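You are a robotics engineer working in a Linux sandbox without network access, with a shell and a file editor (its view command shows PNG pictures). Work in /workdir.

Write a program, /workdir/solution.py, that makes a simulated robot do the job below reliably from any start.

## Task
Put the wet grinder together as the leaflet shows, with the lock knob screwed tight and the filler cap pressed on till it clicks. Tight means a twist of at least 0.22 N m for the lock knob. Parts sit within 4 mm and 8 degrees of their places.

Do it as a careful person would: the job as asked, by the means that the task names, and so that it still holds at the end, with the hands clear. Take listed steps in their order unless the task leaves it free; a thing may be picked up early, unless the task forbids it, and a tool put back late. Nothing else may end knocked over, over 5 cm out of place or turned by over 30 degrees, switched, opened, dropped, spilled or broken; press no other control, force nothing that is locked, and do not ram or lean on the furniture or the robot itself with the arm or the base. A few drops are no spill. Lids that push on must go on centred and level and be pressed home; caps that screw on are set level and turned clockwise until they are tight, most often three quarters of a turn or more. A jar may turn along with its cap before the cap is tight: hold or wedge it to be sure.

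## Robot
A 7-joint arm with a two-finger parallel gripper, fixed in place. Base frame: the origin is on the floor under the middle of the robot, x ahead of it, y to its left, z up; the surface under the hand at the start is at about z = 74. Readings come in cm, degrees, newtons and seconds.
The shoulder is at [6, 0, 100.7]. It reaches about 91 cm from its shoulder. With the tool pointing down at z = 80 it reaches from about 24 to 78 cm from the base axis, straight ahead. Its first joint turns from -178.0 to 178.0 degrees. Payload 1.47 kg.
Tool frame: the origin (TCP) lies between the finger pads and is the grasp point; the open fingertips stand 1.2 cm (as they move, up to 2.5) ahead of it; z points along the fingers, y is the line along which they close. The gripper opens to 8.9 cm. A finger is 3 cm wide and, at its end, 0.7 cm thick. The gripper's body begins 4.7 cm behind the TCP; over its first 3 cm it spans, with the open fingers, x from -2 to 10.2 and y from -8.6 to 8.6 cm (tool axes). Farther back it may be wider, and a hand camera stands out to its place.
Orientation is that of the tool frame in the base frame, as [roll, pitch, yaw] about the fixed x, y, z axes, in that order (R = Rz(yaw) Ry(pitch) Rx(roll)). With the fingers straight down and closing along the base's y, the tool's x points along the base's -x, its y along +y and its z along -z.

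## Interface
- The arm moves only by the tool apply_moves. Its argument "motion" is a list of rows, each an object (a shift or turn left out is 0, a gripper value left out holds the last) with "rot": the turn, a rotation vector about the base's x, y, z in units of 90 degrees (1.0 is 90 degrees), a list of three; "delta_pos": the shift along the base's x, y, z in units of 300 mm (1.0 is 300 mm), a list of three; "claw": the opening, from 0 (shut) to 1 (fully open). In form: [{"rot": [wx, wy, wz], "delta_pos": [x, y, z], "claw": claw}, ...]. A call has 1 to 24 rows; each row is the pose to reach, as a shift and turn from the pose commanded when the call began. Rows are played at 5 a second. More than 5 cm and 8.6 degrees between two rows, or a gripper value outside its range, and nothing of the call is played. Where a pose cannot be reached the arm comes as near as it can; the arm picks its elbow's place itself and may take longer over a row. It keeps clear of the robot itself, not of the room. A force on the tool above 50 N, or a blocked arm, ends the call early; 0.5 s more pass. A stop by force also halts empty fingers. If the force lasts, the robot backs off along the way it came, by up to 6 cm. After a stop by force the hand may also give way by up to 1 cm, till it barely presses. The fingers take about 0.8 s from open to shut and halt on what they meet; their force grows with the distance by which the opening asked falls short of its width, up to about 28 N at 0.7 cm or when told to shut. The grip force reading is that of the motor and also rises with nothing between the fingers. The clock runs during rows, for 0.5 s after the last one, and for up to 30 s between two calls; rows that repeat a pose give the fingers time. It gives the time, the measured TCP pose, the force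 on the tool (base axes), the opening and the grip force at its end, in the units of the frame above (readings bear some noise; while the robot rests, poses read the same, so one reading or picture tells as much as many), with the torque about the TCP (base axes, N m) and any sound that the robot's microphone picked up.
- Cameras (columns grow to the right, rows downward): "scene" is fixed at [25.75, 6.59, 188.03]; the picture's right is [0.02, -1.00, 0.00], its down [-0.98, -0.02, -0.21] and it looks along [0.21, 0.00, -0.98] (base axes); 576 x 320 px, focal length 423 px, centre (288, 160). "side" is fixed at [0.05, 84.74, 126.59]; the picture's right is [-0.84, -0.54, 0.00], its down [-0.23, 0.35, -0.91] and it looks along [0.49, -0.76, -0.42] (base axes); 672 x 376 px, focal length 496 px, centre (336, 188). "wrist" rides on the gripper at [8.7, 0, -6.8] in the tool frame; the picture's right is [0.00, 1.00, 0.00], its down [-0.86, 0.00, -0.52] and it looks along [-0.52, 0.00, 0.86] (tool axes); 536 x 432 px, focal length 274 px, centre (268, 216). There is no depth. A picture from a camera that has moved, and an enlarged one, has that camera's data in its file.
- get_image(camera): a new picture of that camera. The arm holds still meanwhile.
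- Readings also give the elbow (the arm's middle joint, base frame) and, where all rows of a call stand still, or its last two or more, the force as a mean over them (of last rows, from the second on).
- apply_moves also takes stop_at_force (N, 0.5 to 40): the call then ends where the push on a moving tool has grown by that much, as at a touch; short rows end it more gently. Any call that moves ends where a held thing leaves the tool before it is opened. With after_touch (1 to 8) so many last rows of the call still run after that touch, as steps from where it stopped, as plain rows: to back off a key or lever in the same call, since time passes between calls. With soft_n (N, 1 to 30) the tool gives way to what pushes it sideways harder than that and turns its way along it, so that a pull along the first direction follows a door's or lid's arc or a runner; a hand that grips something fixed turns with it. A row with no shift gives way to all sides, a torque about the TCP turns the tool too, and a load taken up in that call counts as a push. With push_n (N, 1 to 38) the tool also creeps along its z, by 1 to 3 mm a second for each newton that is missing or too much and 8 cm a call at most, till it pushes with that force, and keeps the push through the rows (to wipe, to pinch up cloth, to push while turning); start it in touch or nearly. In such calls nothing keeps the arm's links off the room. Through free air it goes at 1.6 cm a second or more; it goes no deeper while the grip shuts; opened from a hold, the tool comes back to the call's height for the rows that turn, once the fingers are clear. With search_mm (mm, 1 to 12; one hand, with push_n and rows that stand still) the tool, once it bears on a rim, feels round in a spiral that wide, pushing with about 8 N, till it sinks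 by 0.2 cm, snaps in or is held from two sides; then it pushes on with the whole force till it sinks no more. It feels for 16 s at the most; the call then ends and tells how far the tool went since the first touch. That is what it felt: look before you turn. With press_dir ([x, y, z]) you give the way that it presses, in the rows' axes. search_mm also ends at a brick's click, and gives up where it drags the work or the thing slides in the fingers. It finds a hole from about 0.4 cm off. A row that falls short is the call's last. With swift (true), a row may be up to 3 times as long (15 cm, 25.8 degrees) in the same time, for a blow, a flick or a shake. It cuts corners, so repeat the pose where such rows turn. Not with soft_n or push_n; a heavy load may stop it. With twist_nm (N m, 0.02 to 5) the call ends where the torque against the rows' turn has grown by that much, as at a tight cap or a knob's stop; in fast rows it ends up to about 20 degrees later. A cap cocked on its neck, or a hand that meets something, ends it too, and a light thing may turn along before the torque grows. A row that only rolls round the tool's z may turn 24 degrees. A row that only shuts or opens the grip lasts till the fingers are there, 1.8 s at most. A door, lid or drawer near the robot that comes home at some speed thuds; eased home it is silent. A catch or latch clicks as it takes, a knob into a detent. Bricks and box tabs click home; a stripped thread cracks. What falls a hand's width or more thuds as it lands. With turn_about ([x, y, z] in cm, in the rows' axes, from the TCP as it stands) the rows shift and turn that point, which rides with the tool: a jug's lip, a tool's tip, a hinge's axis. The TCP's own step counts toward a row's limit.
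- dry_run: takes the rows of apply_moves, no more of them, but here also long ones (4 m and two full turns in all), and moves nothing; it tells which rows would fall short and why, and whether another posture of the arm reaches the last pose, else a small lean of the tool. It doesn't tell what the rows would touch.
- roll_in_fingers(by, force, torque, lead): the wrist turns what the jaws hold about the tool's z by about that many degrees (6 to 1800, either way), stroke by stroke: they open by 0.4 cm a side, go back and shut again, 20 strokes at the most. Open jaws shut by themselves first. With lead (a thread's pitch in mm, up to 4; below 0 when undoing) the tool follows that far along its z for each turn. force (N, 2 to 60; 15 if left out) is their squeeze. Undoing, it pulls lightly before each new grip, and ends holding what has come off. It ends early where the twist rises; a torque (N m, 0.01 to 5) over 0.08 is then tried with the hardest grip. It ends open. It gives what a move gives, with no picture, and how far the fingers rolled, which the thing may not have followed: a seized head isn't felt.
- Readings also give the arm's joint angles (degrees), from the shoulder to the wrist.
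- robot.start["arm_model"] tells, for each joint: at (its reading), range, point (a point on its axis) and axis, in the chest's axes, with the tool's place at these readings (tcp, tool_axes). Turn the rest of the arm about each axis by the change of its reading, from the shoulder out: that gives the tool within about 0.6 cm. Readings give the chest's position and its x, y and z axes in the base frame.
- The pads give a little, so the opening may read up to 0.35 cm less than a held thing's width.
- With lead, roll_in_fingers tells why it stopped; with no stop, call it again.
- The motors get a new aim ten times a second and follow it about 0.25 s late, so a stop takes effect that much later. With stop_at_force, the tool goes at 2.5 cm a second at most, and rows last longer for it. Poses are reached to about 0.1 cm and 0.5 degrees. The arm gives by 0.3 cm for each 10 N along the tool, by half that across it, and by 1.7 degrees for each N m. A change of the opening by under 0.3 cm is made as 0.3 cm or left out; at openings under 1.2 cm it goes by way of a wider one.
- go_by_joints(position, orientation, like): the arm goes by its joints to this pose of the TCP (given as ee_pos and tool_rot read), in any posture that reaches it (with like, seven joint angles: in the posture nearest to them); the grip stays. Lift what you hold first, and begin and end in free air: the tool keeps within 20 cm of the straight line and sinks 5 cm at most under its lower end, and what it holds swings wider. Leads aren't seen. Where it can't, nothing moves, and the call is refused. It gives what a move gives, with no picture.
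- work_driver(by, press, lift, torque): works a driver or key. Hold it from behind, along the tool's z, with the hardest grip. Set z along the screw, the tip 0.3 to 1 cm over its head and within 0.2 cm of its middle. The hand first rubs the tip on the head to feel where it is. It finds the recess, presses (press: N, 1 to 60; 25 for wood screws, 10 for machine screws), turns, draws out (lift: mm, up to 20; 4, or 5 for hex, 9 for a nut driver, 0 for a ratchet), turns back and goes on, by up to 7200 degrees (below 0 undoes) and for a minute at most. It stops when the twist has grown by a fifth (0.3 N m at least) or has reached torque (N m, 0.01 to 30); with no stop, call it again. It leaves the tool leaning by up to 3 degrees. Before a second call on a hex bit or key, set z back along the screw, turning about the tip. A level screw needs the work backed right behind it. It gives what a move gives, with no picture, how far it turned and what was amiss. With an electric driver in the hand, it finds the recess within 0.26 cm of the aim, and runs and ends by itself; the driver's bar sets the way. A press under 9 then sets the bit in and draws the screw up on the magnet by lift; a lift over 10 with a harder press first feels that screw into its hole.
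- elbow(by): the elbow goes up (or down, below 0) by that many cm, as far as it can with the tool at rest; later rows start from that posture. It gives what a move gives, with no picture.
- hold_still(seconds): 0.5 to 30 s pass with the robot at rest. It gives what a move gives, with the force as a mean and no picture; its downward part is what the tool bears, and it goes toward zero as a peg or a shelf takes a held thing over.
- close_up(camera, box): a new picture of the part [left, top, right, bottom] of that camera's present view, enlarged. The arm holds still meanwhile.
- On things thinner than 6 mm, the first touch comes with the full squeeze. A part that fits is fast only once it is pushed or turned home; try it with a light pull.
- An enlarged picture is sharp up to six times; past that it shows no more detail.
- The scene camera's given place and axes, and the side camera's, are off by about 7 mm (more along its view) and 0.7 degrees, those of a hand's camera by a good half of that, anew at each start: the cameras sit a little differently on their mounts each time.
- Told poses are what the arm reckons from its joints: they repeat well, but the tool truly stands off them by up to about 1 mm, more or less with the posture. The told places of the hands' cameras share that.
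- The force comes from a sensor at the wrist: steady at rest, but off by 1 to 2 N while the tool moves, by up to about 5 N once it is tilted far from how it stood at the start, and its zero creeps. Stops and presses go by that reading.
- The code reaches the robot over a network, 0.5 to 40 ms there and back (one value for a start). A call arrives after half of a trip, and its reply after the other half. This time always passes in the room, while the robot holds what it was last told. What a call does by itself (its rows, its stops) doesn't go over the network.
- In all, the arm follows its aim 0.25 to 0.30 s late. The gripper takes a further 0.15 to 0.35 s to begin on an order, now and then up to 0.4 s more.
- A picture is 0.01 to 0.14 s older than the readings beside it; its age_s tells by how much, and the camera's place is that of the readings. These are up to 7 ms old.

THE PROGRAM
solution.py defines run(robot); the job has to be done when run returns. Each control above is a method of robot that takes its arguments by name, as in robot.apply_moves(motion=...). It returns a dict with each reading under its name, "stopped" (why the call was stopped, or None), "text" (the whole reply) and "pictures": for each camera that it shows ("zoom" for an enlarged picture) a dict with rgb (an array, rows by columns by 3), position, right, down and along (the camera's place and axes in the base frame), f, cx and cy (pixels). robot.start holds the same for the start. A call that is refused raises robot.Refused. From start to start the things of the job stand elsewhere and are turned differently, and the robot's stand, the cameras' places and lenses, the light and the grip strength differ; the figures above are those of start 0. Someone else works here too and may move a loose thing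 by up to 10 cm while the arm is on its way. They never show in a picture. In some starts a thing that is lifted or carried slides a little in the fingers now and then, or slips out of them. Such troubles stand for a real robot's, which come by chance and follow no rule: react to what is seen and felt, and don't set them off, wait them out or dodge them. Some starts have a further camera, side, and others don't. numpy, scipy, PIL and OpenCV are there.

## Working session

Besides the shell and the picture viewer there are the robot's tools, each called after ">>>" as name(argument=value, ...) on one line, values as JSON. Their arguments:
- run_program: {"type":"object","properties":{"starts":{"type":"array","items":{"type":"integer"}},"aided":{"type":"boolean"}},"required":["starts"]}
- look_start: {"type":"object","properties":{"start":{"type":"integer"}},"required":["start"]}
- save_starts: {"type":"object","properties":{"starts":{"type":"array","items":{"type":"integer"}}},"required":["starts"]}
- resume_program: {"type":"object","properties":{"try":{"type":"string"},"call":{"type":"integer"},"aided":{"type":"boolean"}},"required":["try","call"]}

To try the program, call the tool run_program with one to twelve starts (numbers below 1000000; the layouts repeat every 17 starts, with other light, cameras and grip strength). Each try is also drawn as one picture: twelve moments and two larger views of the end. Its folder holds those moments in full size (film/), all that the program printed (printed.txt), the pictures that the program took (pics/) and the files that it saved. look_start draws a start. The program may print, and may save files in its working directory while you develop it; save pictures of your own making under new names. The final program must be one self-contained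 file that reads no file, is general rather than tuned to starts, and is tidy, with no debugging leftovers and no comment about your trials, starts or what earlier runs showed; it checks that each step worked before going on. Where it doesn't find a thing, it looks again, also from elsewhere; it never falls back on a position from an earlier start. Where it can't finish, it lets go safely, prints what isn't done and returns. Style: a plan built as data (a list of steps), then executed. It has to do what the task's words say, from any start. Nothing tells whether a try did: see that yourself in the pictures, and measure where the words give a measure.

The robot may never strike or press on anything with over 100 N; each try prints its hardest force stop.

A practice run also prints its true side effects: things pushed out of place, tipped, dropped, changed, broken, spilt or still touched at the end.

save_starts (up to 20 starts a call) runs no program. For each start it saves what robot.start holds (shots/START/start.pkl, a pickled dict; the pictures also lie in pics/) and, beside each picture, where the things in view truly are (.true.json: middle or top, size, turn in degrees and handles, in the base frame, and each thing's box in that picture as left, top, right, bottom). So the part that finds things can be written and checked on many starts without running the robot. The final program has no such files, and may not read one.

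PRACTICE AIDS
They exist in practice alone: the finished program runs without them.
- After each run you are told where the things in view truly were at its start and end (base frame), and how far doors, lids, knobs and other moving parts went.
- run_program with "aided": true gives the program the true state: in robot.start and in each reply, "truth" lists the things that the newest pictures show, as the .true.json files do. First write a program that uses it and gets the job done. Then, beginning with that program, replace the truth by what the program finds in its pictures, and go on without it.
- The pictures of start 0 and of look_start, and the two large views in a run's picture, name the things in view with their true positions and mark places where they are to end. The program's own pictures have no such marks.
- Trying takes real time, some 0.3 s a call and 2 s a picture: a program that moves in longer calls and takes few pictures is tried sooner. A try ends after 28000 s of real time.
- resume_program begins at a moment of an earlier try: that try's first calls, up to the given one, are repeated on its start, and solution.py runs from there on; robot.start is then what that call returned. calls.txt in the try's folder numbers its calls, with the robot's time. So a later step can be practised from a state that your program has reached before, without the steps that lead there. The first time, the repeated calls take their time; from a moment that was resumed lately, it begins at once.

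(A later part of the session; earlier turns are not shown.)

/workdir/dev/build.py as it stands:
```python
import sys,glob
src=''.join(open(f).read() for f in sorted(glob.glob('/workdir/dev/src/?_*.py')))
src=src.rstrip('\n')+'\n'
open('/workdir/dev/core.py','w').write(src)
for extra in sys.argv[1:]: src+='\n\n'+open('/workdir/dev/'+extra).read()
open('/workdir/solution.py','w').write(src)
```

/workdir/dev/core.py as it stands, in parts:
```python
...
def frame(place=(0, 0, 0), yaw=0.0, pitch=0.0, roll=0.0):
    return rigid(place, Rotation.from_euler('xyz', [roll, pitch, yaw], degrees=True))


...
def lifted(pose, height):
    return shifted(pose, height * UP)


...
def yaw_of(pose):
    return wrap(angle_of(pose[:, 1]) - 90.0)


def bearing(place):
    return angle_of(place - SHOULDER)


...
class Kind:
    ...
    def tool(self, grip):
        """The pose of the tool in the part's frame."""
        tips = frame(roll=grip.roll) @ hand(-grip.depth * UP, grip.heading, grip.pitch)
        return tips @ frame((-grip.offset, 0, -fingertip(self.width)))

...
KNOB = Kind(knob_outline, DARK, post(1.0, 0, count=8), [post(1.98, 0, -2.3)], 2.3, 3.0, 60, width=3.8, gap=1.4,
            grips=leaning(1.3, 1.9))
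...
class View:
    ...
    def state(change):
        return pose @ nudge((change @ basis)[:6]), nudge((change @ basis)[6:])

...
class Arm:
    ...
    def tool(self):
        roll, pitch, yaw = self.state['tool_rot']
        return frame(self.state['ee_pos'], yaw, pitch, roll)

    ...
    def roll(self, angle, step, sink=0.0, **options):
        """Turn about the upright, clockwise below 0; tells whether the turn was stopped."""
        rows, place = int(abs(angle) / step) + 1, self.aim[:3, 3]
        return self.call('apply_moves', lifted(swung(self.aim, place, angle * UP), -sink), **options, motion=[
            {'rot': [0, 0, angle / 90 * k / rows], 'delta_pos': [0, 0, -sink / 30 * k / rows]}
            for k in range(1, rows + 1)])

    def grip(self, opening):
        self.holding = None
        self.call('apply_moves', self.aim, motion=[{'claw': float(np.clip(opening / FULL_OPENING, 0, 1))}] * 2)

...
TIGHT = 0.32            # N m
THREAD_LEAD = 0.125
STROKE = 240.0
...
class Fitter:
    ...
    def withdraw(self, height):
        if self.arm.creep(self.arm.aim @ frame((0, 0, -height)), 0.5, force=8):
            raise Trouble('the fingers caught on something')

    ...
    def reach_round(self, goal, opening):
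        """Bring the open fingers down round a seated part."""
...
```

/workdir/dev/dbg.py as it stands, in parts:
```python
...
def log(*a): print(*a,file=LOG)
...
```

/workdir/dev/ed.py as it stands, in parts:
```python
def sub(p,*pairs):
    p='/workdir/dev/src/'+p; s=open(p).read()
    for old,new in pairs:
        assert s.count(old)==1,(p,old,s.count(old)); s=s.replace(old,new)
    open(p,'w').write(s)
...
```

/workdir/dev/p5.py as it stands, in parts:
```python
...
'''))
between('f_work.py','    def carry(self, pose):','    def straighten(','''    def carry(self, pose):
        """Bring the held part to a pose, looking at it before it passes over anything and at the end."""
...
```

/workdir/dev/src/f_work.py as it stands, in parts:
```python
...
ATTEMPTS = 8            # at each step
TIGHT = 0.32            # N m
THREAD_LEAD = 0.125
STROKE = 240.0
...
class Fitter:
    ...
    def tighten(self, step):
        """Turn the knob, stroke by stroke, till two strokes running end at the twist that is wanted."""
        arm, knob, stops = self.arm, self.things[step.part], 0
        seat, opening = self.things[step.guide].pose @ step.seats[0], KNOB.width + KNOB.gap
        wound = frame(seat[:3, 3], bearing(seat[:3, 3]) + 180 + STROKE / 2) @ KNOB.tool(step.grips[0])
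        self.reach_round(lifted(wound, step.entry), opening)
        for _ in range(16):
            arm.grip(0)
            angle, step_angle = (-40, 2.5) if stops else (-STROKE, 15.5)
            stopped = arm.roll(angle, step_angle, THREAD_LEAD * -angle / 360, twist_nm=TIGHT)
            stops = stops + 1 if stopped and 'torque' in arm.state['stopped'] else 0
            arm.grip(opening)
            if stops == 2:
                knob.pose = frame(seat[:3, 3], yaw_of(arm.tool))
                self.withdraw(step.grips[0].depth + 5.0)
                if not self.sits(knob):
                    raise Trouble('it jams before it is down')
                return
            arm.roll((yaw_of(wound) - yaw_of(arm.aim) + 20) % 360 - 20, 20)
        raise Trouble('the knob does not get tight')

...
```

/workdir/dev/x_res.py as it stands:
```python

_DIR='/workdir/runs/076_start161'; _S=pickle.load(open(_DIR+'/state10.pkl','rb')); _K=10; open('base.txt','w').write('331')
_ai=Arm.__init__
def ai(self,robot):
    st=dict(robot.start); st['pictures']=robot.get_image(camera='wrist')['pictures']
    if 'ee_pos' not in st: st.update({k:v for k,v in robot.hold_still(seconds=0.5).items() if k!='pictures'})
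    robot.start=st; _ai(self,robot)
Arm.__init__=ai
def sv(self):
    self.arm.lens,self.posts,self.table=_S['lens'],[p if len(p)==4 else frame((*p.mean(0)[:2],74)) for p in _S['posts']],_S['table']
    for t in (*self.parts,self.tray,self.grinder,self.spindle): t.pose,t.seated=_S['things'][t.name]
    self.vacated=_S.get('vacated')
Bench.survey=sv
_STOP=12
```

```bash
cd /workdir/dev; cat > x_ramp.py <<'EOF'
_pl=Fitter.place
def place(self,step):
    if step.part=='spring' and SKIP: return
    return _pl(self,step)
Fitter.place=place
def tighten(self,step):
    arm=self.arm
    seat, opening = self.things[step.guide].pose @ step.seats[0], KNOB.width + KNOB.gap
    wound = frame(seat[:3, 3], bearing(seat[:3, 3]) + 180 + STROKE / 2) @ KNOB.tool(step.grips[0])
    self.reach_round(lifted(wound, step.entry), opening)
    for k in range(8):
        arm.grip(0); arm.roll(-STROKE,15.5,THREAD_LEAD*STROKE/360,twist_nm=TIGHT); arm.grip(opening)
        arm.roll((yaw_of(wound) - yaw_of(arm.aim) + 20) % 360 - 20, 20)
    total=0; high=0
    for k in range(2):
        arm.grip(0)
        for j in range(24):
            if total<120: arm.roll(-10,15,THREAD_LEAD*10/360); total+=10; continue
            arm.roll(-10,6,THREAD_LEAD*10/360); total+=10
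            m=arm.state['moment'][2]; print('%d:%.2f'%(total,m),end=' '); high+=m>0.5
            if high>1: break
        arm.grip(opening); print('|',end=' ')
        if high>1: break
        arm.roll((yaw_of(wound) - yaw_of(arm.aim) + 20) % 360 - 20, 20)
    self.withdraw(6)
Fitter.tighten=tighten
EOF
echo "SKIP=True" > x_skip1.py; echo "SKIP=False" > x_skip0.py; STOP=12 python resume.py 76:161 10 x_ramp.py x_skip1.py
```

```text
runs/076_start161 331 508
```

>>> resume_program(try="runs/076_start161", call=331)

```text
start 161: the program ran to its end; ended at 750 s after 105 calls; force stops 0; side effects: none; picture: runs/091_start161/film.png
truly, at the start (base frame, cm): wet grinder middle [32.6, 41.1, 85.6], turned -41.0 degrees; drive ring middle [56.0, 35.6, 75.0], turned -48.0 degrees; grinder drum middle [9.0, 54.2, 79.4], turned -38.0 degrees; nylon washer middle [63.6, 27.0, 75.4], turned -48.0 degrees; roller holder middle [50.3, 28.5, 77.3], turned -48.0 degrees; roller stone middle [38.3, 19.3, 78.2], turned -48.0 degrees; batter wiper middle [43.8, 23.7, 77.7], turned -138.0 degrees; roller stone middle [44.5, 12.4, 78.2], turned -48.0 degrees; batter wiper middle [49.1, 17.7, 77.7], turned -138.0 degrees; pressure plate middle [56.8, 21.9, 75.2], turned -48.0 degrees; steel spring middle [59.8, 30.5, 75.3], turned -48.0 degrees; drum lid middle [25.0, 75.0, 77.9], turned -51.0 degrees; lock knob middle [61.9, 40.2, 75.5], turned -48.0 degrees; filler cap middle [68.0, 32.9, 75.1], turned -48.0 degrees; teal tray middle [52.9, 25.5, 76.7], turned -48.0 degrees
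truly, at the end (base frame, cm): wet grinder middle [32.6, 41.1, 85.6], turned -41.0 degrees; grinder drum middle [29.4, 37.4, 88.1], turned -61.0 degrees; roller holder middle [29.4, 37.4, 89.4], turned -39.0 degrees; roller stone middle [25.3, 40.7, 88.3], turned 142.0 degrees; batter wiper middle [33.2, 42.0, 88.1], turned -39.0 degrees; roller stone middle [33.3, 34.3, 88.3], turned -38.0 degrees; batter wiper middle [25.6, 32.8, 88.1], turned 141.0 degrees; pressure plate middle [29.4, 37.5, 93.2], turned -6.0 degrees; steel spring middle [59.8, 30.5, 75.3], turned -48.0 degrees; drum lid middle [25.0, 75.0, 77.9], turned -51.0 degrees; lock knob middle [29.4, 37.4, 97.0], turned 18.0 degrees; filler cap middle [68.0, 32.9, 75.1], turned -48.0 degrees
130:0.04 140:0.03 150:0.04 160:0.04 170:0.04 180:0.03 190:0.02 200:0.04 210:0.07 220:0.16 230:0.30 240:0.60 | 250:0.30 260:0.58 | Giving up: stop.  Not done: place lid, place filler cap, press filler cap
```

```bash
cd /workdir/dev; STOP=12 python resume.py 76:161 10 x_ramp.py x_skip0.py
```

```text
runs/076_start161 331 508
```

>>> resume_program(try="runs/076_start161", call=331)

```text
start 161: the program ran to its end; ended at 814 s after 151 calls; force stops 0; side effects: none; picture: runs/092_start161/film.png
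truly, at the start (base frame, cm): wet grinder middle [32.6, 41.1, 85.6], turned -41.0 degrees; drive ring middle [56.0, 35.6, 75.0], turned -48.0 degrees; grinder drum middle [9.0, 54.2, 79.4], turned -38.0 degrees; nylon washer middle [63.6, 27.0, 75.4], turned -48.0 degrees; roller holder middle [50.3, 28.5, 77.3], turned -48.0 degrees; roller stone middle [38.3, 19.3, 78.2], turned -48.0 degrees; batter wiper middle [43.8, 23.7, 77.7], turned -138.0 degrees; roller stone middle [44.5, 12.4, 78.2], turned -48.0 degrees; batter wiper middle [49.1, 17.7, 77.7], turned -138.0 degrees; pressure plate middle [56.8, 21.9, 75.2], turned -48.0 degrees; steel spring middle [59.8, 30.5, 75.3], turned -48.0 degrees; drum lid middle [25.0, 75.0, 77.9], turned -51.0 degrees; lock knob middle [61.9, 40.2, 75.5], turned -48.0 degrees; filler cap middle [68.0, 32.9, 75.1], turned -48.0 degrees; teal tray middle [52.9, 25.5, 76.7], turned -48.0 degrees
truly, at the end (base frame, cm): wet grinder middle [32.6, 41.1, 85.6], turned -41.0 degrees; grinder drum middle [29.4, 37.4, 88.1], turned -63.0 degrees; roller holder middle [29.4, 37.4, 89.4], turned -48.0 degrees; roller stone middle [25.7, 41.1, 88.3], turned 139.0 degrees; batter wiper middle [33.8, 41.4, 88.1], turned -48.0 degrees; roller stone middle [33.0, 33.8, 88.3], turned -41.0 degrees; batter wiper middle [25.0, 33.3, 88.1], turned 132.0 degrees; pressure plate middle [29.4, 37.5, 93.2], turned -17.0 degrees; drum lid middle [25.0, 75.0, 77.9], turned -51.0 degrees; lock knob middle [29.4, 37.4, 97.0], turned -103.0 degrees; filler cap middle [68.0, 32.9, 75.1], turned -48.0 degrees
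130:0.03 140:0.01 150:0.05 160:0.02 170:0.04 180:0.04 190:0.05 200:0.06 210:0.07 220:0.11 230:0.08 240:0.11 | 250:0.13 260:0.11 270:0.12 280:0.15 290:0.21 300:0.18 310:0.18 320:0.24 330:0.24 340:0.30 350:0.24 360:0.26 370:0.34 380:0.38 390:0.49 400:0.35 410:0.18 420:0.60 430:0.43 440:0.20 450:0.54 | Giving up: stop.  Not done: place lid, place filler cap, press filler cap
```

```bash
cd /workdir; cp dev/clean_081.py solution.py
```

```text
(no output)
```

```bash
cd /workdir/dev; python - <<'EOF'
import glob,re
v=[]
for d in sorted(glob.glob('/workdir/runs/0[5-7]*_start*/log.txt')):
    g=[float(m) for m in re.findall(r"twist_nm': 0.32.* w [\d.]+ ([\d.]+) J",open(d).read())]
    if len(g)>5: v.append((round(sorted(g)[len(g)//2],1),d.split('/')[-2]))
v.sort(); print(len(v),v[:6],v[-3:],v[len(v)//2])
from ed import *
sub('f_work.py',
('''TIGHT = 0.32            # N m
''','''TIGHT = 0.33            # N m that the knob must hold
LEVER = 0.018           # the twist, in N m, that the fingers bring to bear for each N of their squeeze
'''),
('''        """Turn the knob, stroke by stroke, till two strokes running end at the twist that is wanted."""
        arm, knob, stops = self.arm, self.things[step.part], 0
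''','''        """Turn the knob as firmly as the fingers can, briskly so that it drags little, then try it slowly."""
        def meets(twist, angle, step_angle):
            arm.grip(0)
            twist = twist or LEVER * arm.state['grasp_force']
            stopped = arm.roll(-angle, step_angle, THREAD_LEAD * angle / 360, twist_nm=twist)
            firm = stopped and 'torque' in arm.state['stopped']
            arm.grip(opening)
            return firm

        arm, knob = self.arm, self.things[step.part]
'''),
('''            arm.grip(0)
            angle, step_angle = (-40, 2.5) if stops else (-STROKE, 15.5)
            stopped = arm.roll(angle, step_angle, THREAD_LEAD * -angle / 360, twist_nm=TIGHT)
            stops = stops + 1 if stopped and 'torque' in arm.state['stopped'] else 0
            arm.grip(opening)
            if stops == 2:
''','''            if meets(None, STROKE, 15.5) and meets(TIGHT, 4.0, 0.6):
'''))
EOF
cat > x_proof.py <<'EOF'
_ti=Fitter.tighten
def tighten(self,step):
    _ti(self,step); print('sounds',self.arm.sounds)
Fitter.tighten=tighten
EOF
cat > tw.sh <<'EOF'
#!/bin/bash
./lg.sh $1 "STEP 12" "STEP 13" 1 | grep -E "twist" | tail -${2:-4} | sed -E "s/\[[^]]*\] \[[^,]*,[^,]*,([^]]*)\] F \[[^]]*\] M \[[^,]*,[^,]*,([^]]*)\]/yaw \1 Mz \2/; s/: the torque.*//; s/(0\.[0-9]{2})[0-9]+/\1/"
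EOF
chmod +x tw.sh; STOP=12 python resume.py 76:161 12 x_proof.py
```

```text
89 [(19.9, '050_start63'), (20.4, '053_start85'), (20.6, '063_start104'), (20.8, '052_start54'), (20.8, '055_start104'), (20.8, '057_start111')] [(28.0, '055_start108'), (28.1, '052_start82'), (28.1, '055_start106')] (27.6, '076_start159')
runs/076_start161 390 508
```

```bash
cd /workdir/dev; md5sum ../solution.py clean_081.py; grep -n "def tighten" -A75 src/f_work.py; cat x_proof.py; cat tw.sh
```

```text
de882c104d7240b968e3f1215a895e25  ../solution.py
8dc29b15c1620e404273ac775a04256d  clean_081.py
387:    def tighten(self, step):
388-        """Turn the knob as firmly as the fingers can, briskly so that it drags little, then try it slowly."""
389-        def meets(twist, angle, step_angle):
390-            arm.grip(0)
391-            twist = twist or LEVER * arm.state['grasp_force']
392-            stopped = arm.roll(-angle, step_angle, THREAD_LEAD * angle / 360, twist_nm=twist)
393-            firm = stopped and 'torque' in arm.state['stopped']
394-            arm.grip(opening)
395-            return firm
396-
397-        arm, knob = self.arm, self.things[step.part]
398-        seat, opening = self.things[step.guide].pose @ step.seats[0], KNOB.width + KNOB.gap
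399-        wound = frame(seat[:3, 3], bearing(seat[:3, 3]) + 180 + STROKE / 2) @ KNOB.tool(step.grips[0])
400-        self.reach_round(lifted(wound, step.entry), opening)
401-        for _ in range(16):
402-            if meets(None, STROKE, 15.5) and meets(TIGHT, 4.0, 0.6):
403-                knob.pose = frame(seat[:3, 3], yaw_of(arm.tool))
404-                self.withdraw(step.grips[0].depth + 5.0)
405-                if not self.sits(knob):
406-                    raise Trouble('it jams before it is down')
407-                return
408-            arm.roll((yaw_of(wound) - yaw_of(arm.aim) + 20) % 360 - 20, 20)
409-        raise Trouble('the knob does not get tight')
410-
411-    def press(self, step):
412-        """Press the cap with the fingertips if it has not clicked yet."""
413-        arm, cap = self.arm, self.things[step.part]
414-        if 'snap' in arm.sounds:
415-            return
416-        goal = hand(cap.place + fingertip(2.0) * UP, bearing(cap.place) + 180)
417-        arm.grip(2.0)
418-        self.bench.travel(lifted(goal, 3.0))
419-        arm.creep(lifted(goal, 0.8), 0.5)
420-        arm.creep(lifted(goal, -0.9), 0.1, force=step.guard)
421-        self.withdraw(5.0)
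422-        if 'snap' not in arm.sounds:
423-            raise Trouble('it does not click')
424-
425-    # When something goes wrong.
426-
427-    def untwist(self):
428-        """Where the arm has wound itself up, take the easy posture again, high above everything."""
429-        arm, joints = self.arm, self.arm.state['joint angles']
430-        if abs(joints[2]) > 75 or abs(joints[4]) > 110:
431-            top = at_ease(bearing(arm.tool[:3, 3]))
432-            with suppress(Trouble):
433-                self.bench.travel(top)
434-            if arm.tool[2, 3] > TABLE + 30:
435-                arm.unwind(top)
436-
437-    def recover(self):
438-        """Get the hand free after a mishap, leaving the part where it can be taken again."""
439-        bench, arm, part = self.bench, self.arm, self.bench.load
440-        arm.wary = True
441-        if "near the robot's body" in (arm.state['stopped'] or ''):
442-            arm.call('elbow', by=-2)
443-        if part and arm.holding:
444-            self.untwist()
445-            self.check_hold(touched=True)
446-            if self.insert(Step('place', part.name, entry=3.0), part.pose):
447-                self.release(part, part.pose)
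448-        elif part:
449-            pose = arm.tool @ bench.held
450-            self.release(part, frame((*pose[:2, 3], bench.level(part.kind, pose[:3, 3])), yaw_of(pose)))
451-        else:
452-            arm.grip(arm.opening + 1.0)
453-            self.withdraw(3.0)
454-
455-    def free_hand(self):
456-        for _ in range(3):
457-            with suppress(Trouble):
458-                self.recover()
459-            if not self.bench.load:
460-                return
461-        raise Trouble('the part in the hand cannot be put down')
462-
_ti=Fitter.tighten
def tighten(self,step):
    _ti(self,step); print('sounds',self.arm.sounds)
Fitter.tighten=tighten
#!/bin/bash
./lg.sh $1 "STEP 12" "STEP 13" 1 | grep -E "twist" | tail -${2:-4} | sed -E "s/\[[^]]*\] \[[^,]*,[^,]*,([^]]*)\] F \[[^]]*\] M \[[^,]*,[^,]*,([^]]*)\]/yaw \1 Mz \2/; s/: the torque.*//; s/(0\.[0-9]{2})[0-9]+/\1/"
```

>>> resume_program(try="runs/076_start161", call=390)

```text
start 161: the program ran to its end; ended at 776 s after 55 calls; force stops 0; side effects: none; picture: runs/093_start161/film.png
truly, at the start (base frame, cm): wet grinder middle [32.6, 41.1, 85.6], turned -41.0 degrees; drive ring middle [56.0, 35.6, 75.0], turned -48.0 degrees; grinder drum middle [9.0, 54.2, 79.4], turned -38.0 degrees; nylon washer middle [63.6, 27.0, 75.4], turned -48.0 degrees; roller holder middle [50.3, 28.5, 77.3], turned -48.0 degrees; roller stone middle [38.3, 19.3, 78.2], turned -48.0 degrees; batter wiper middle [43.8, 23.7, 77.7], turned -138.0 degrees; roller stone middle [44.5, 12.4, 78.2], turned -48.0 degrees; batter wiper middle [49.1, 17.7, 77.7], turned -138.0 degrees; pressure plate middle [56.8, 21.9, 75.2], turned -48.0 degrees; steel spring middle [59.8, 30.5, 75.3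], turned -48.0 degrees; drum lid middle [25.0, 75.0, 77.9], turned -51.0 degrees; lock knob middle [61.9, 40.2, 75.5], turned -48.0 degrees; filler cap middle [68.0, 32.9, 75.1], turned -48.0 degrees; teal tray middle [52.9, 25.5, 76.7], turned -48.0 degrees
truly, at the end (base frame, cm): wet grinder middle [32.6, 41.1, 85.6], turned -41.0 degrees; grinder drum middle [29.4, 37.4, 88.1], turned -61.0 degrees; roller holder middle [29.4, 37.4, 89.4], turned -43.0 degrees; roller stone middle [25.5, 40.8, 88.3], turned 141.0 degrees; batter wiper middle [33.5, 41.8, 88.1], turned -43.0 degrees; roller stone middle [33.2, 34.1, 88.3], turned -39.0 degrees; batter wiper middle [25.4, 33.0, 88.1], turned 137.0 degrees; pressure plate middle [29.4, 37.5, 93.2], turned -10.0 degrees; drum lid middle [25.0, 75.0, 77.9], turned -51.0 degrees; lock knob middle [29.4, 37.4, 97.0], turned -101.0 degrees; filler cap middle [68.0, 32.9, 75.1], turned -48.0 degrees
sounds 
Giving up: stop.  Not done: place lid, place filler cap, press filler cap
```

```bash
cd /workdir/dev; ./tw.sh 93:161 8; sed -n 1,60p src/f_work.py
```

```text
 701.3 16 {'twist_nm': 0.50} yaw -61.8 Mz 0.02 w 3.8 28.0 
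 711.7 16 {'twist_nm': 0.48} yaw -62.2 Mz 0.04 w 3.72 27.5 
 721.9 16 {'twist_nm': 0.50} yaw -61.9 Mz 0.01 w 3.72 27.9 
 731.8 16 {'twist_nm': 0.49} yaw -62.2 Mz 0.01 w 3.8 28.0 
 741.6 16 {'twist_nm': 0.50} yaw -61.9 Mz -0.01 w 3.72 27.9 
 751.5 16 {'twist_nm': 0.51} yaw -61.8 Mz 0.12 w 3.72 28.2 
 762.3 16 {'twist_nm': 0.49} yaw 41.7 Mz -0.19 w 3.72 25.0 stopped in row 10
 767.0 7 {'twist_nm': 0.33} yaw 41.9 Mz -0.06 w 3.72 27.9 stopped in row 4
# ---------------------------------------------------------------- the plan

PARTS = {'drive ring': RING, 'drum': DRUM, 'nylon washer': WASHER, 'roller holder': HOLDER,
         'first stone': STONE, 'second stone': STONE, 'first wiper': WIPER, 'second wiper': WIPER,
         'pressure plate': PLATE, 'spring': SPRING, 'lock knob': KNOB, 'lid': LID, 'filler cap': CAP}


@dataclass(frozen=True)
class Step:
    action: str                 # the method of Fitter that does it
    part: str
    guide: str = ''             # the thing from which the seat is measured
    seats: tuple = ()           # poses of the part in the guide's frame; any free one will do
    entry: float = 0.0          # the part first meets the others this far above its seat
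    guard: float = 4.0          # the force, in N, that counts as a touch
    play: float = 0.4           # a touch this far above the seat counts as home
    grips: tuple = ()           # in place of the kind's own
    detour: Optional['Step'] = None     # where to set the part down first if there is little room to grip it


def on_axis(height, yaw=0.0):
    return (frame(height * UP, yaw),)


def either_side(angle, radius, height):
    return tuple(frame(yaw=a) @ frame((radius, 0, height)) for a in (angle, angle + 180))


def tipped(angle, y=0.0):
    """The drum rolled about a point of its underside, in its own frame."""
    return frame((0, y, -DRUM.height), roll=angle) @ frame((0, -y, DRUM.height))


# Screwing the knob down drags the holder a little clockwise, so it is set ahead by that much.
HOLDER_SEATS = on_axis(-4.9, 3.0)
RING_ASIDE = Step('place', 'drive ring', 'spindle', (frame((0, -7.0, -14.7)),), grips=leaning(0.95, 1.0))

# A stone has small flats round it: set down on one, it does not roll off and turn the holder.  Its cradle holds it
# on an edge between two flats.  A disturbed stone is first stood in the open, where it comes to rest on a flat;
# one that has toppled is laid there, taken aslant and turned through a right angle.
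HALF_FLAT = 6.0
STONE_SEATS = tuple(seat @ frame(roll=side * HALF_FLAT) for seat in either_side(90, 5.75, -4.1) for side in (-1, 1))
STAND_ASIDE = Step('place', 'stone', 'clearing', tuple(frame(3.8 * UP, yaw) for yaw in range(0, 360, 30)))
LAY_ASIDE = Step('place', 'stone', 'clearing', on_axis(4.3))
STAND_UP = Step('place', 'stone', 'clearing', tuple(frame(3.8 * UP, pitch=pitch) for pitch in (-90, 90)),
                grips=(Grip(3.0, -48, -0.7), Grip(2.9, -56, -0.8)))

PLAN = [
    Step('survey', 'bench'),
    Step('place', 'drive ring', 'spindle', on_axis(-14.7), 15.9, detour=RING_ASIDE),
    Step('place', 'drum', 'spindle', on_axis(-6.25), 14.7, guard=8.0),
    Step('place', 'nylon washer', 'spindle', on_axis(-5.8), 6.3),
    Step('place', 'roller holder', 'spindle', HOLDER_SEATS, 10.8),
    Step('align', 'roller holder', 'spindle', HOLDER_SEATS, grips=(Grip(0.75),)),
    Step('place', 'first stone', 'roller holder', STONE_SEATS, 6.2),
    Step('place', 'second stone', 'roller holder', STONE_SEATS, 6.2),
    Step('place', 'first wiper', 'roller holder', either_side(0, 3.6, -1.0), 3.9, guard=6.0, play=0.2),
    Step('place', 'second wiper', 'roller holder', either_side(0, 3.6, -1.0), 3.9, guard=6.0, play=0.2),
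    Step('place', 'pressure plate', 'spindle', on_axis(-3.2), 4.9),
    Step('place', 'spring', 'spindle', on_axis(-1.4), 3.2),
```

```bash
cd /workdir/dev; diff src_081/f_work.py src/f_work.py; diff -rq src_081 src; grep -n "TIGHT\|LEVER\|STROKE" src/*.py; grep -n "def roll" -A22 src/d_arm.py; grep -n "def grip" -A16 src/d_arm.py; cat resume.py
```

```text
69c69,70
< TIGHT = 0.32            # N m
---
> TIGHT = 0.33            # N m that the knob must hold
> LEVER = 0.018           # the twist, in N m, that the fingers bring to bear for each N of their squeeze
387,388c388,397
<         """Turn the knob, stroke by stroke, till two strokes running end at the twist that is wanted."""
<         arm, knob, stops = self.arm, self.things[step.part], 0
---
>         """Turn the knob as firmly as the fingers can, briskly so that it drags little, then try it slowly."""
>         def meets(twist, angle, step_angle):
>             arm.grip(0)
>             twist = twist or LEVER * arm.state['grasp_force']
>             stopped = arm.roll(-angle, step_angle, THREAD_LEAD * angle / 360, twist_nm=twist)
>             firm = stopped and 'torque' in arm.state['stopped']
>             arm.grip(opening)
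>             return firm
> 
>         arm, knob = self.arm, self.things[step.part]
393,398c402
<             arm.grip(0)
<             angle, step_angle = (-40, 2.5) if stops else (-STROKE, 15.5)
<             stopped = arm.roll(angle, step_angle, THREAD_LEAD * -angle / 360, twist_nm=TIGHT)
<             stops = stops + 1 if stopped and 'torque' in arm.state['stopped'] else 0
<             arm.grip(opening)
<             if stops == 2:
---
>             if meets(None, STROKE, 15.5) and meets(TIGHT, 4.0, 0.6):
Files src_081/f_work.py and src/f_work.py differ
src/f_work.py:69:TIGHT = 0.33            # N m that the knob must hold
src/f_work.py:70:LEVER = 0.018           # the twist, in N m, that the fingers bring to bear for each N of their squeeze
src/f_work.py:72:STROKE = 240.0
src/f_work.py:391:            twist = twist or LEVER * arm.state['grasp_force']
src/f_work.py:399:        wound = frame(seat[:3, 3], bearing(seat[:3, 3]) + 180 + STROKE / 2) @ KNOB.tool(step.grips[0])
src/f_work.py:402:            if meets(None, STROKE, 15.5) and meets(TIGHT, 4.0, 0.6):
165:    def roll(self, angle, step, sink=0.0, **options):
166-        """Turn about the upright, clockwise below 0; tells whether the turn was stopped."""
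167-        rows, place = int(abs(angle) / step) + 1, self.aim[:3, 3]
168-        return self.call('apply_moves', lifted(swung(self.aim, place, angle * UP), -sink), **options, motion=[
169-            {'rot': [0, 0, angle / 90 * k / rows], 'delta_pos': [0, 0, -sink / 30 * k / rows]}
170-            for k in range(1, rows + 1)])
171-
172-    def grip(self, opening):
173-        self.holding = None
174-        self.call('apply_moves', self.aim, motion=[{'claw': float(np.clip(opening / FULL_OPENING, 0, 1))}] * 2)
175-
176-    def look(self, point=None, radius=0.0):
177-        """A wrist picture: the whole view, or enlarged round a point."""
178-        if point is None:
179-            picture = self.robot.get_image(camera='wrist')['pictures']['wrist']
180-        else:
181-            size = np.array(self.wrist['rgb'].shape[1::-1])
182-            local = mapped(inv(self.tool @ self.lens), point)
183-            scale = self.wrist['f'] / max(local[2], 1.0)
184-            half = size / 2 * np.clip(2 * radius * scale / size[1], 1 / 6, 1)
185-            middle = np.clip((self.wrist['cx'], self.wrist['cy']) + scale * local[:2], half, size - half)
186-            box = np.clip([middle - half, middle + half], 0, size).ravel().tolist()
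187-            picture = self.robot.close_up(camera='wrist', box=box)['pictures']['zoom']
172:    def grip(self, opening):
173-        self.holding = None
174-        self.call('apply_moves', self.aim, motion=[{'claw': float(np.clip(opening / FULL_OPENING, 0, 1))}] * 2)
175-
176-    def look(self, point=None, radius=0.0):
177-        """A wrist picture: the whole view, or enlarged round a point."""
178-        if point is None:
179-            picture = self.robot.get_image(camera='wrist')['pictures']['wrist']
180-        else:
181-            size = np.array(self.wrist['rgb'].shape[1::-1])
182-            local = mapped(inv(self.tool @ self.lens), point)
183-            scale = self.wrist['f'] / max(local[2], 1.0)
184-            half = size / 2 * np.clip(2 * radius * scale / size[1], 1 / 6, 1)
185-            middle = np.clip((self.wrist['cx'], self.wrist['cy']) + scale * local[:2], half, size - half)
186-            box = np.clip([middle - half, middle + half], 0, size).ravel().tolist()
187-            picture = self.robot.close_up(camera='wrist', box=box)['pictures']['zoom']
188-        return View(picture, self.tool @ self.lens, self.tool, self.opening)
import sys,glob,re,subprocess
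r,k=sys.argv[1],int(sys.argv[2]); a,_,b=r.partition(':'); d=glob.glob('/workdir/runs/%03d_start%s'%(int(a),b or '*'))[0]
n=int(re.search(r'STEP %d .* robot calls (\d+)'%k,open(d+'/log.txt').read()).group(1))
import os
base=int(open(d+'/base.txt').read()) if os.path.exists(d+'/base.txt') else 0
n+=base
open('/workdir/dev/x_res.py','w').write("""
_DIR='%s'; _S=pickle.load(open(_DIR+'/state%02d.pkl','rb')); _K=%d; open('base.txt','w').write('%d')
_ai=Arm.__init__
def ai(self,robot):
    st=dict(robot.start); st['pictures']=robot.get_image(camera='wrist')['pictures']
    if 'ee_pos' not in st: st.update({k:v for k,v in robot.hold_still(seconds=0.5).items() if k!='pictures'})
    robot.start=st; _ai(self,robot)
Arm.__init__=ai
def sv(self):
    self.arm.lens,self.posts,self.table=_S['lens'],[p if len(p)==4 else frame((*p.mean(0)[:2],74)) for p in _S['posts']],_S['table']
    for t in (*self.parts,self.tray,self.grinder,self.spindle): t.pose,t.seated=_S['things'][t.name]
    self.vacated=_S.get('vacated')
Bench.survey=sv
_STOP=%s
"""%(d,k,k,n,os.environ.get("STOP",99)))
subprocess.run(['python','/workdir/dev/build.py','dbg.py','x_res.py']+sys.argv[3:])
print(d[9:],n, open(d+'/calls.txt').read().count('\n'))
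```

```bash
cd /workdir/dev; python - <<'E'
from ed import *
sub('f_work.py',
("twist = twist or LEVER * arm.state['grasp_force']","twist = min(twist, LEVER * arm.state['grasp_force'])"),
("meets(None, STROKE, 15.5)","meets(FIRM, STROKE, 15.5)"),
("TIGHT = 0.33            # N m that the knob must hold\n","FIRM = 0.5              # N m at which a brisk stroke on the knob ends\nTIGHT = 0.33            # N m that the knob must then hold\n"))
E
sed -n 66,76p src/f_work.py; STOP=12 python resume.py 63:104 12 x_proof.py; cat ed.py
```

```text
]

ATTEMPTS = 8            # at each step
FIRM = 0.5              # N m at which a brisk stroke on the knob ends
TIGHT = 0.33            # N m that the knob must then hold
LEVER = 0.018           # the twist, in N m, that the fingers bring to bear for each N of their squeeze
THREAD_LEAD = 0.125
STROKE = 240.0
FIRM_GRIP = 24.5        # N; enough to carry the drum upright
DRUM_LEAN = 24.0
RUB = 0.2
runs/063_start104 528 637
def sub(p,*pairs):
    p='/workdir/dev/src/'+p; s=open(p).read()
    for old,new in pairs:
        assert s.count(old)==1,(p,old,s.count(old)); s=s.replace(old,new)
    open(p,'w').write(s)
def between(p,a,b,new):
    p='/workdir/dev/src/'+p; s=open(p).read(); i=s.index(a); j=s.index(b,i) if b else len(s); open(p,'w').write(s[:i]+new+s[j:])
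```

>>> resume_program(try="runs/063_start104", call=528)

```text
start 104: the program ran to its end; ended at 1012 s after 52 calls; force stops 0; side effects: none; picture: runs/094_start104/film.png
truly, at the start (base frame, cm): wet grinder middle [36.6, -33.9, 85.6], turned -137.0 degrees; drive ring middle [31.8, -58.0, 75.0], turned -135.0 degrees; grinder drum middle [50.9, -12.0, 79.4], turned -135.0 degrees; nylon washer middle [23.7, -66.1, 75.4], turned -135.0 degrees; roller holder middle [24.4, -52.7, 77.3], turned -135.0 degrees; roller stone middle [14.6, -41.3, 78.2], turned -135.0 degrees; batter wiper middle [19.3, -46.5, 77.7], turned 135.0 degrees; roller stone middle [8.0, -47.9, 78.2], turned -135.0 degrees; batter wiper middle [13.6, -52.1, 77.7], turned 135.0 degrees; pressure plate middle [18.2, -59.5, 75.2], turned -135.0 degrees; steel spring middle [27.0, -62.1, 75.3], turned -135.0 degrees; drum lid middle [71.0, -28.5, 77.9], turned -138.0 degrees; lock knob middle [36.8, -63.6, 75.5], turned -135.0 degrees; filler cap middle [29.8, -70.1, 75.1], turned -135.0 degrees; teal tray middle [21.6, -55.5, 76.7], turned -135.0 degrees
truly, at the end (base frame, cm): wet grinder middle [36.6, -33.9, 85.6], turned -137.0 degrees; grinder drum middle [33.2, -30.4, 88.1], turned -155.0 degrees; roller holder middle [33.2, -30.3, 89.4], turned -138.0 degrees; roller stone middle [36.9, -26.7, 88.3], turned 46.0 degrees; batter wiper middle [37.3, -34.8, 88.1], turned -138.0 degrees; roller stone middle [29.6, -33.9, 88.3], turned -134.0 degrees; batter wiper middle [29.2, -25.9, 88.1], turned 42.0 degrees; pressure plate middle [33.3, -30.3, 93.2], turned -109.0 degrees; steel spring middle [33.2, -30.3, 94.9], turned -116.0 degrees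; drum lid middle [71.0, -28.5, 77.9], turned -138.0 degrees; lock knob middle [33.2, -30.3, 97.0], turned -168.0 degrees; filler cap middle [29.8, -70.1, 75.1], turned -135.0 degrees
sounds 
Giving up: stop.  Not done: place lid, place filler cap, press filler cap
```

```bash
cd /workdir/dev; ./tw.sh 94:104 8; echo; ./tw.sh 63:104 5; grep -o "lock knob middle[^;]*" ../runs/063_start104/*.txt | tail -3; ls ../runs/063_start104
```

```text
 939.6 16 {'twist_nm': 0.38} yaw -167.8 Mz 0.01 w 3.76 21.0 
 949.5 16 {'twist_nm': 0.37} yaw -167.8 Mz 0.04 w 3.76 20.8 
 960.0 16 {'twist_nm': 0.37} yaw -167.7 Mz 0.04 w 3.8 20.6 
 970.3 16 {'twist_nm': 0.36} yaw -168.1 Mz 0.05 w 3.76 20.2 
 980.5 16 {'twist_nm': 0.37} yaw -167.9 Mz 0.05 w 3.76 20.8 
 990.8 16 {'twist_nm': 0.39} yaw -167.6 Mz 0.08 w 3.8 20.7 
 1000.5 16 {'twist_nm': 0.36} yaw -25.9 Mz -0.25 w 3.72 20.0 stopped in row 8
 1005.3 7 {'twist_nm': 0.33} yaw -26.2 Mz -0.08 w 3.72 20.8 stopped in row 4

 971.0 16 {'twist_nm': 0.32} yaw -167.9 Mz 0.05 w 3.76 20.6 
 981.4 16 {'twist_nm': 0.32} yaw -167.7 Mz -0.01 w 3.76 21.3 
 991.6 16 {'twist_nm': 0.32} yaw -167.7 Mz 0.07 w 3.8 20.4 
 1001.0 16 {'twist_nm': 0.32} yaw -8.2 Mz -0.17 w 3.76 20.2 stopped in row 6
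 1006.7 17 {'twist_nm': 0.32} yaw 68.4 Mz -0.12 w 3.72 20.6 stopped in row 3
calls.txt
film
film.png
fits.pkl
log.txt
pics
printed.txt
solution.py
state00.pkl
state01.pkl
state02.pkl
state03.pkl
state04.pkl
state05.pkl
state06.pkl
state07.pkl
state08.pkl
state09.pkl
state10.pkl
state11.pkl
state12.pkl
state13.pkl
state14.pkl
state15.pkl
v001.pkl
v002.pkl
v003.pkl
v004.pkl
v005.pkl
v006.pkl
v007.pkl
v008.pkl
v009.pkl
v010.pkl
v011.pkl
v012.pkl
v013.pkl
v014.pkl
v015.pkl
v016.pkl
v017.pkl
v018.pkl
v019.pkl
v020.pkl
v021.pkl
v022.pkl
v023.pkl
v024.pkl
v025.pkl
v026.pkl
v027.pkl
v028.pkl
v029.pkl
v030.pkl
v031.pkl
v032.pkl
v033.pkl
v034.pkl
v035.pkl
v036.pkl
v037.pkl
v038.pkl
v039.pkl
v040.pkl
v041.pkl
v042.pkl
v043.pkl
v044.pkl
v045.pkl
v046.pkl
v047.pkl
v048.pkl
v049.pkl
v050.pkl
v051.pkl
v052.pkl
v053.pkl
v054.pkl
v055.pkl
v056.pkl
v057.pkl
v058.pkl
v059.pkl
v060.pkl
v061.pkl
v062.pkl
v063.pkl
v064.pkl
v065.pkl
v066.pkl
v067.pkl
v068.pkl
v069.pkl
v070.pkl
v071.pkl
v072.pkl
v073.pkl
v074.pkl
v075.pkl
v076.pkl
v077.pkl
v078.pkl
v079.pkl
v080.pkl
v081.pkl
v082.pkl
v083.pkl
v084.pkl
v085.pkl
v086.pkl
v087.pkl
v088.pkl
v089.pkl
v090.pkl
v091.pkl
v092.pkl
v093.pkl
v094.pkl
v095.pkl
v096.pkl
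v097.pkl
v098.pkl
v099.pkl
v100.pkl
v101.pkl
v102.pkl
v103.pkl
v104.pkl
v105.pkl
v106.pkl
v107.pkl
v108.pkl
v109.pkl
v110.pkl
v111.pkl
v112.pkl
v113.pkl
v114.pkl
v115.pkl
v116.pkl
v117.pkl
v118.pkl
v119.pkl
v120.pkl
v121.pkl
v122.pkl
v123.pkl
v124.pkl
v125.pkl
v126.pkl
v127.pkl
v128.pkl
v129.pkl
v130.pkl
v131.pkl
v132.pkl
v133.pkl
v134.pkl
v135.pkl
v136.pkl
v137.pkl
v138.pkl
v139.pkl
v140.pkl
v141.pkl
v142.pkl
v143.pkl
v144.pkl
v145.pkl
v146.pkl
```

```bash
cd /workdir/dev; python build.py; awk 'length>120' ../solution.py; wc -l ../solution.py; md5sum ../solution.py; python -m pyflakes ../solution.py 2>&1 | head; grep -n "open(\|pickle\|print(" ../solution.py; cp ../solution.py clean_095.py; rm -rf src_095; cp -r src src_095; df -h /workdir | tail -1
```

```text
1550 ../solution.py
2fa65f3392d2632ae278623b104fa8a2  ../solution.py
python3.13: No module named pyflakes
1525:                print(f'{step.action} {step.part}: {trouble}')
1546:        print(f'Giving up: {trouble}.  Not done: ' + ', '.join(f'{step.action} {step.part}' for step in undone))
1550:        print(f'The hand could not be drawn back: {trouble}')
/dev/vda        252G   12G   70G  15% /
```

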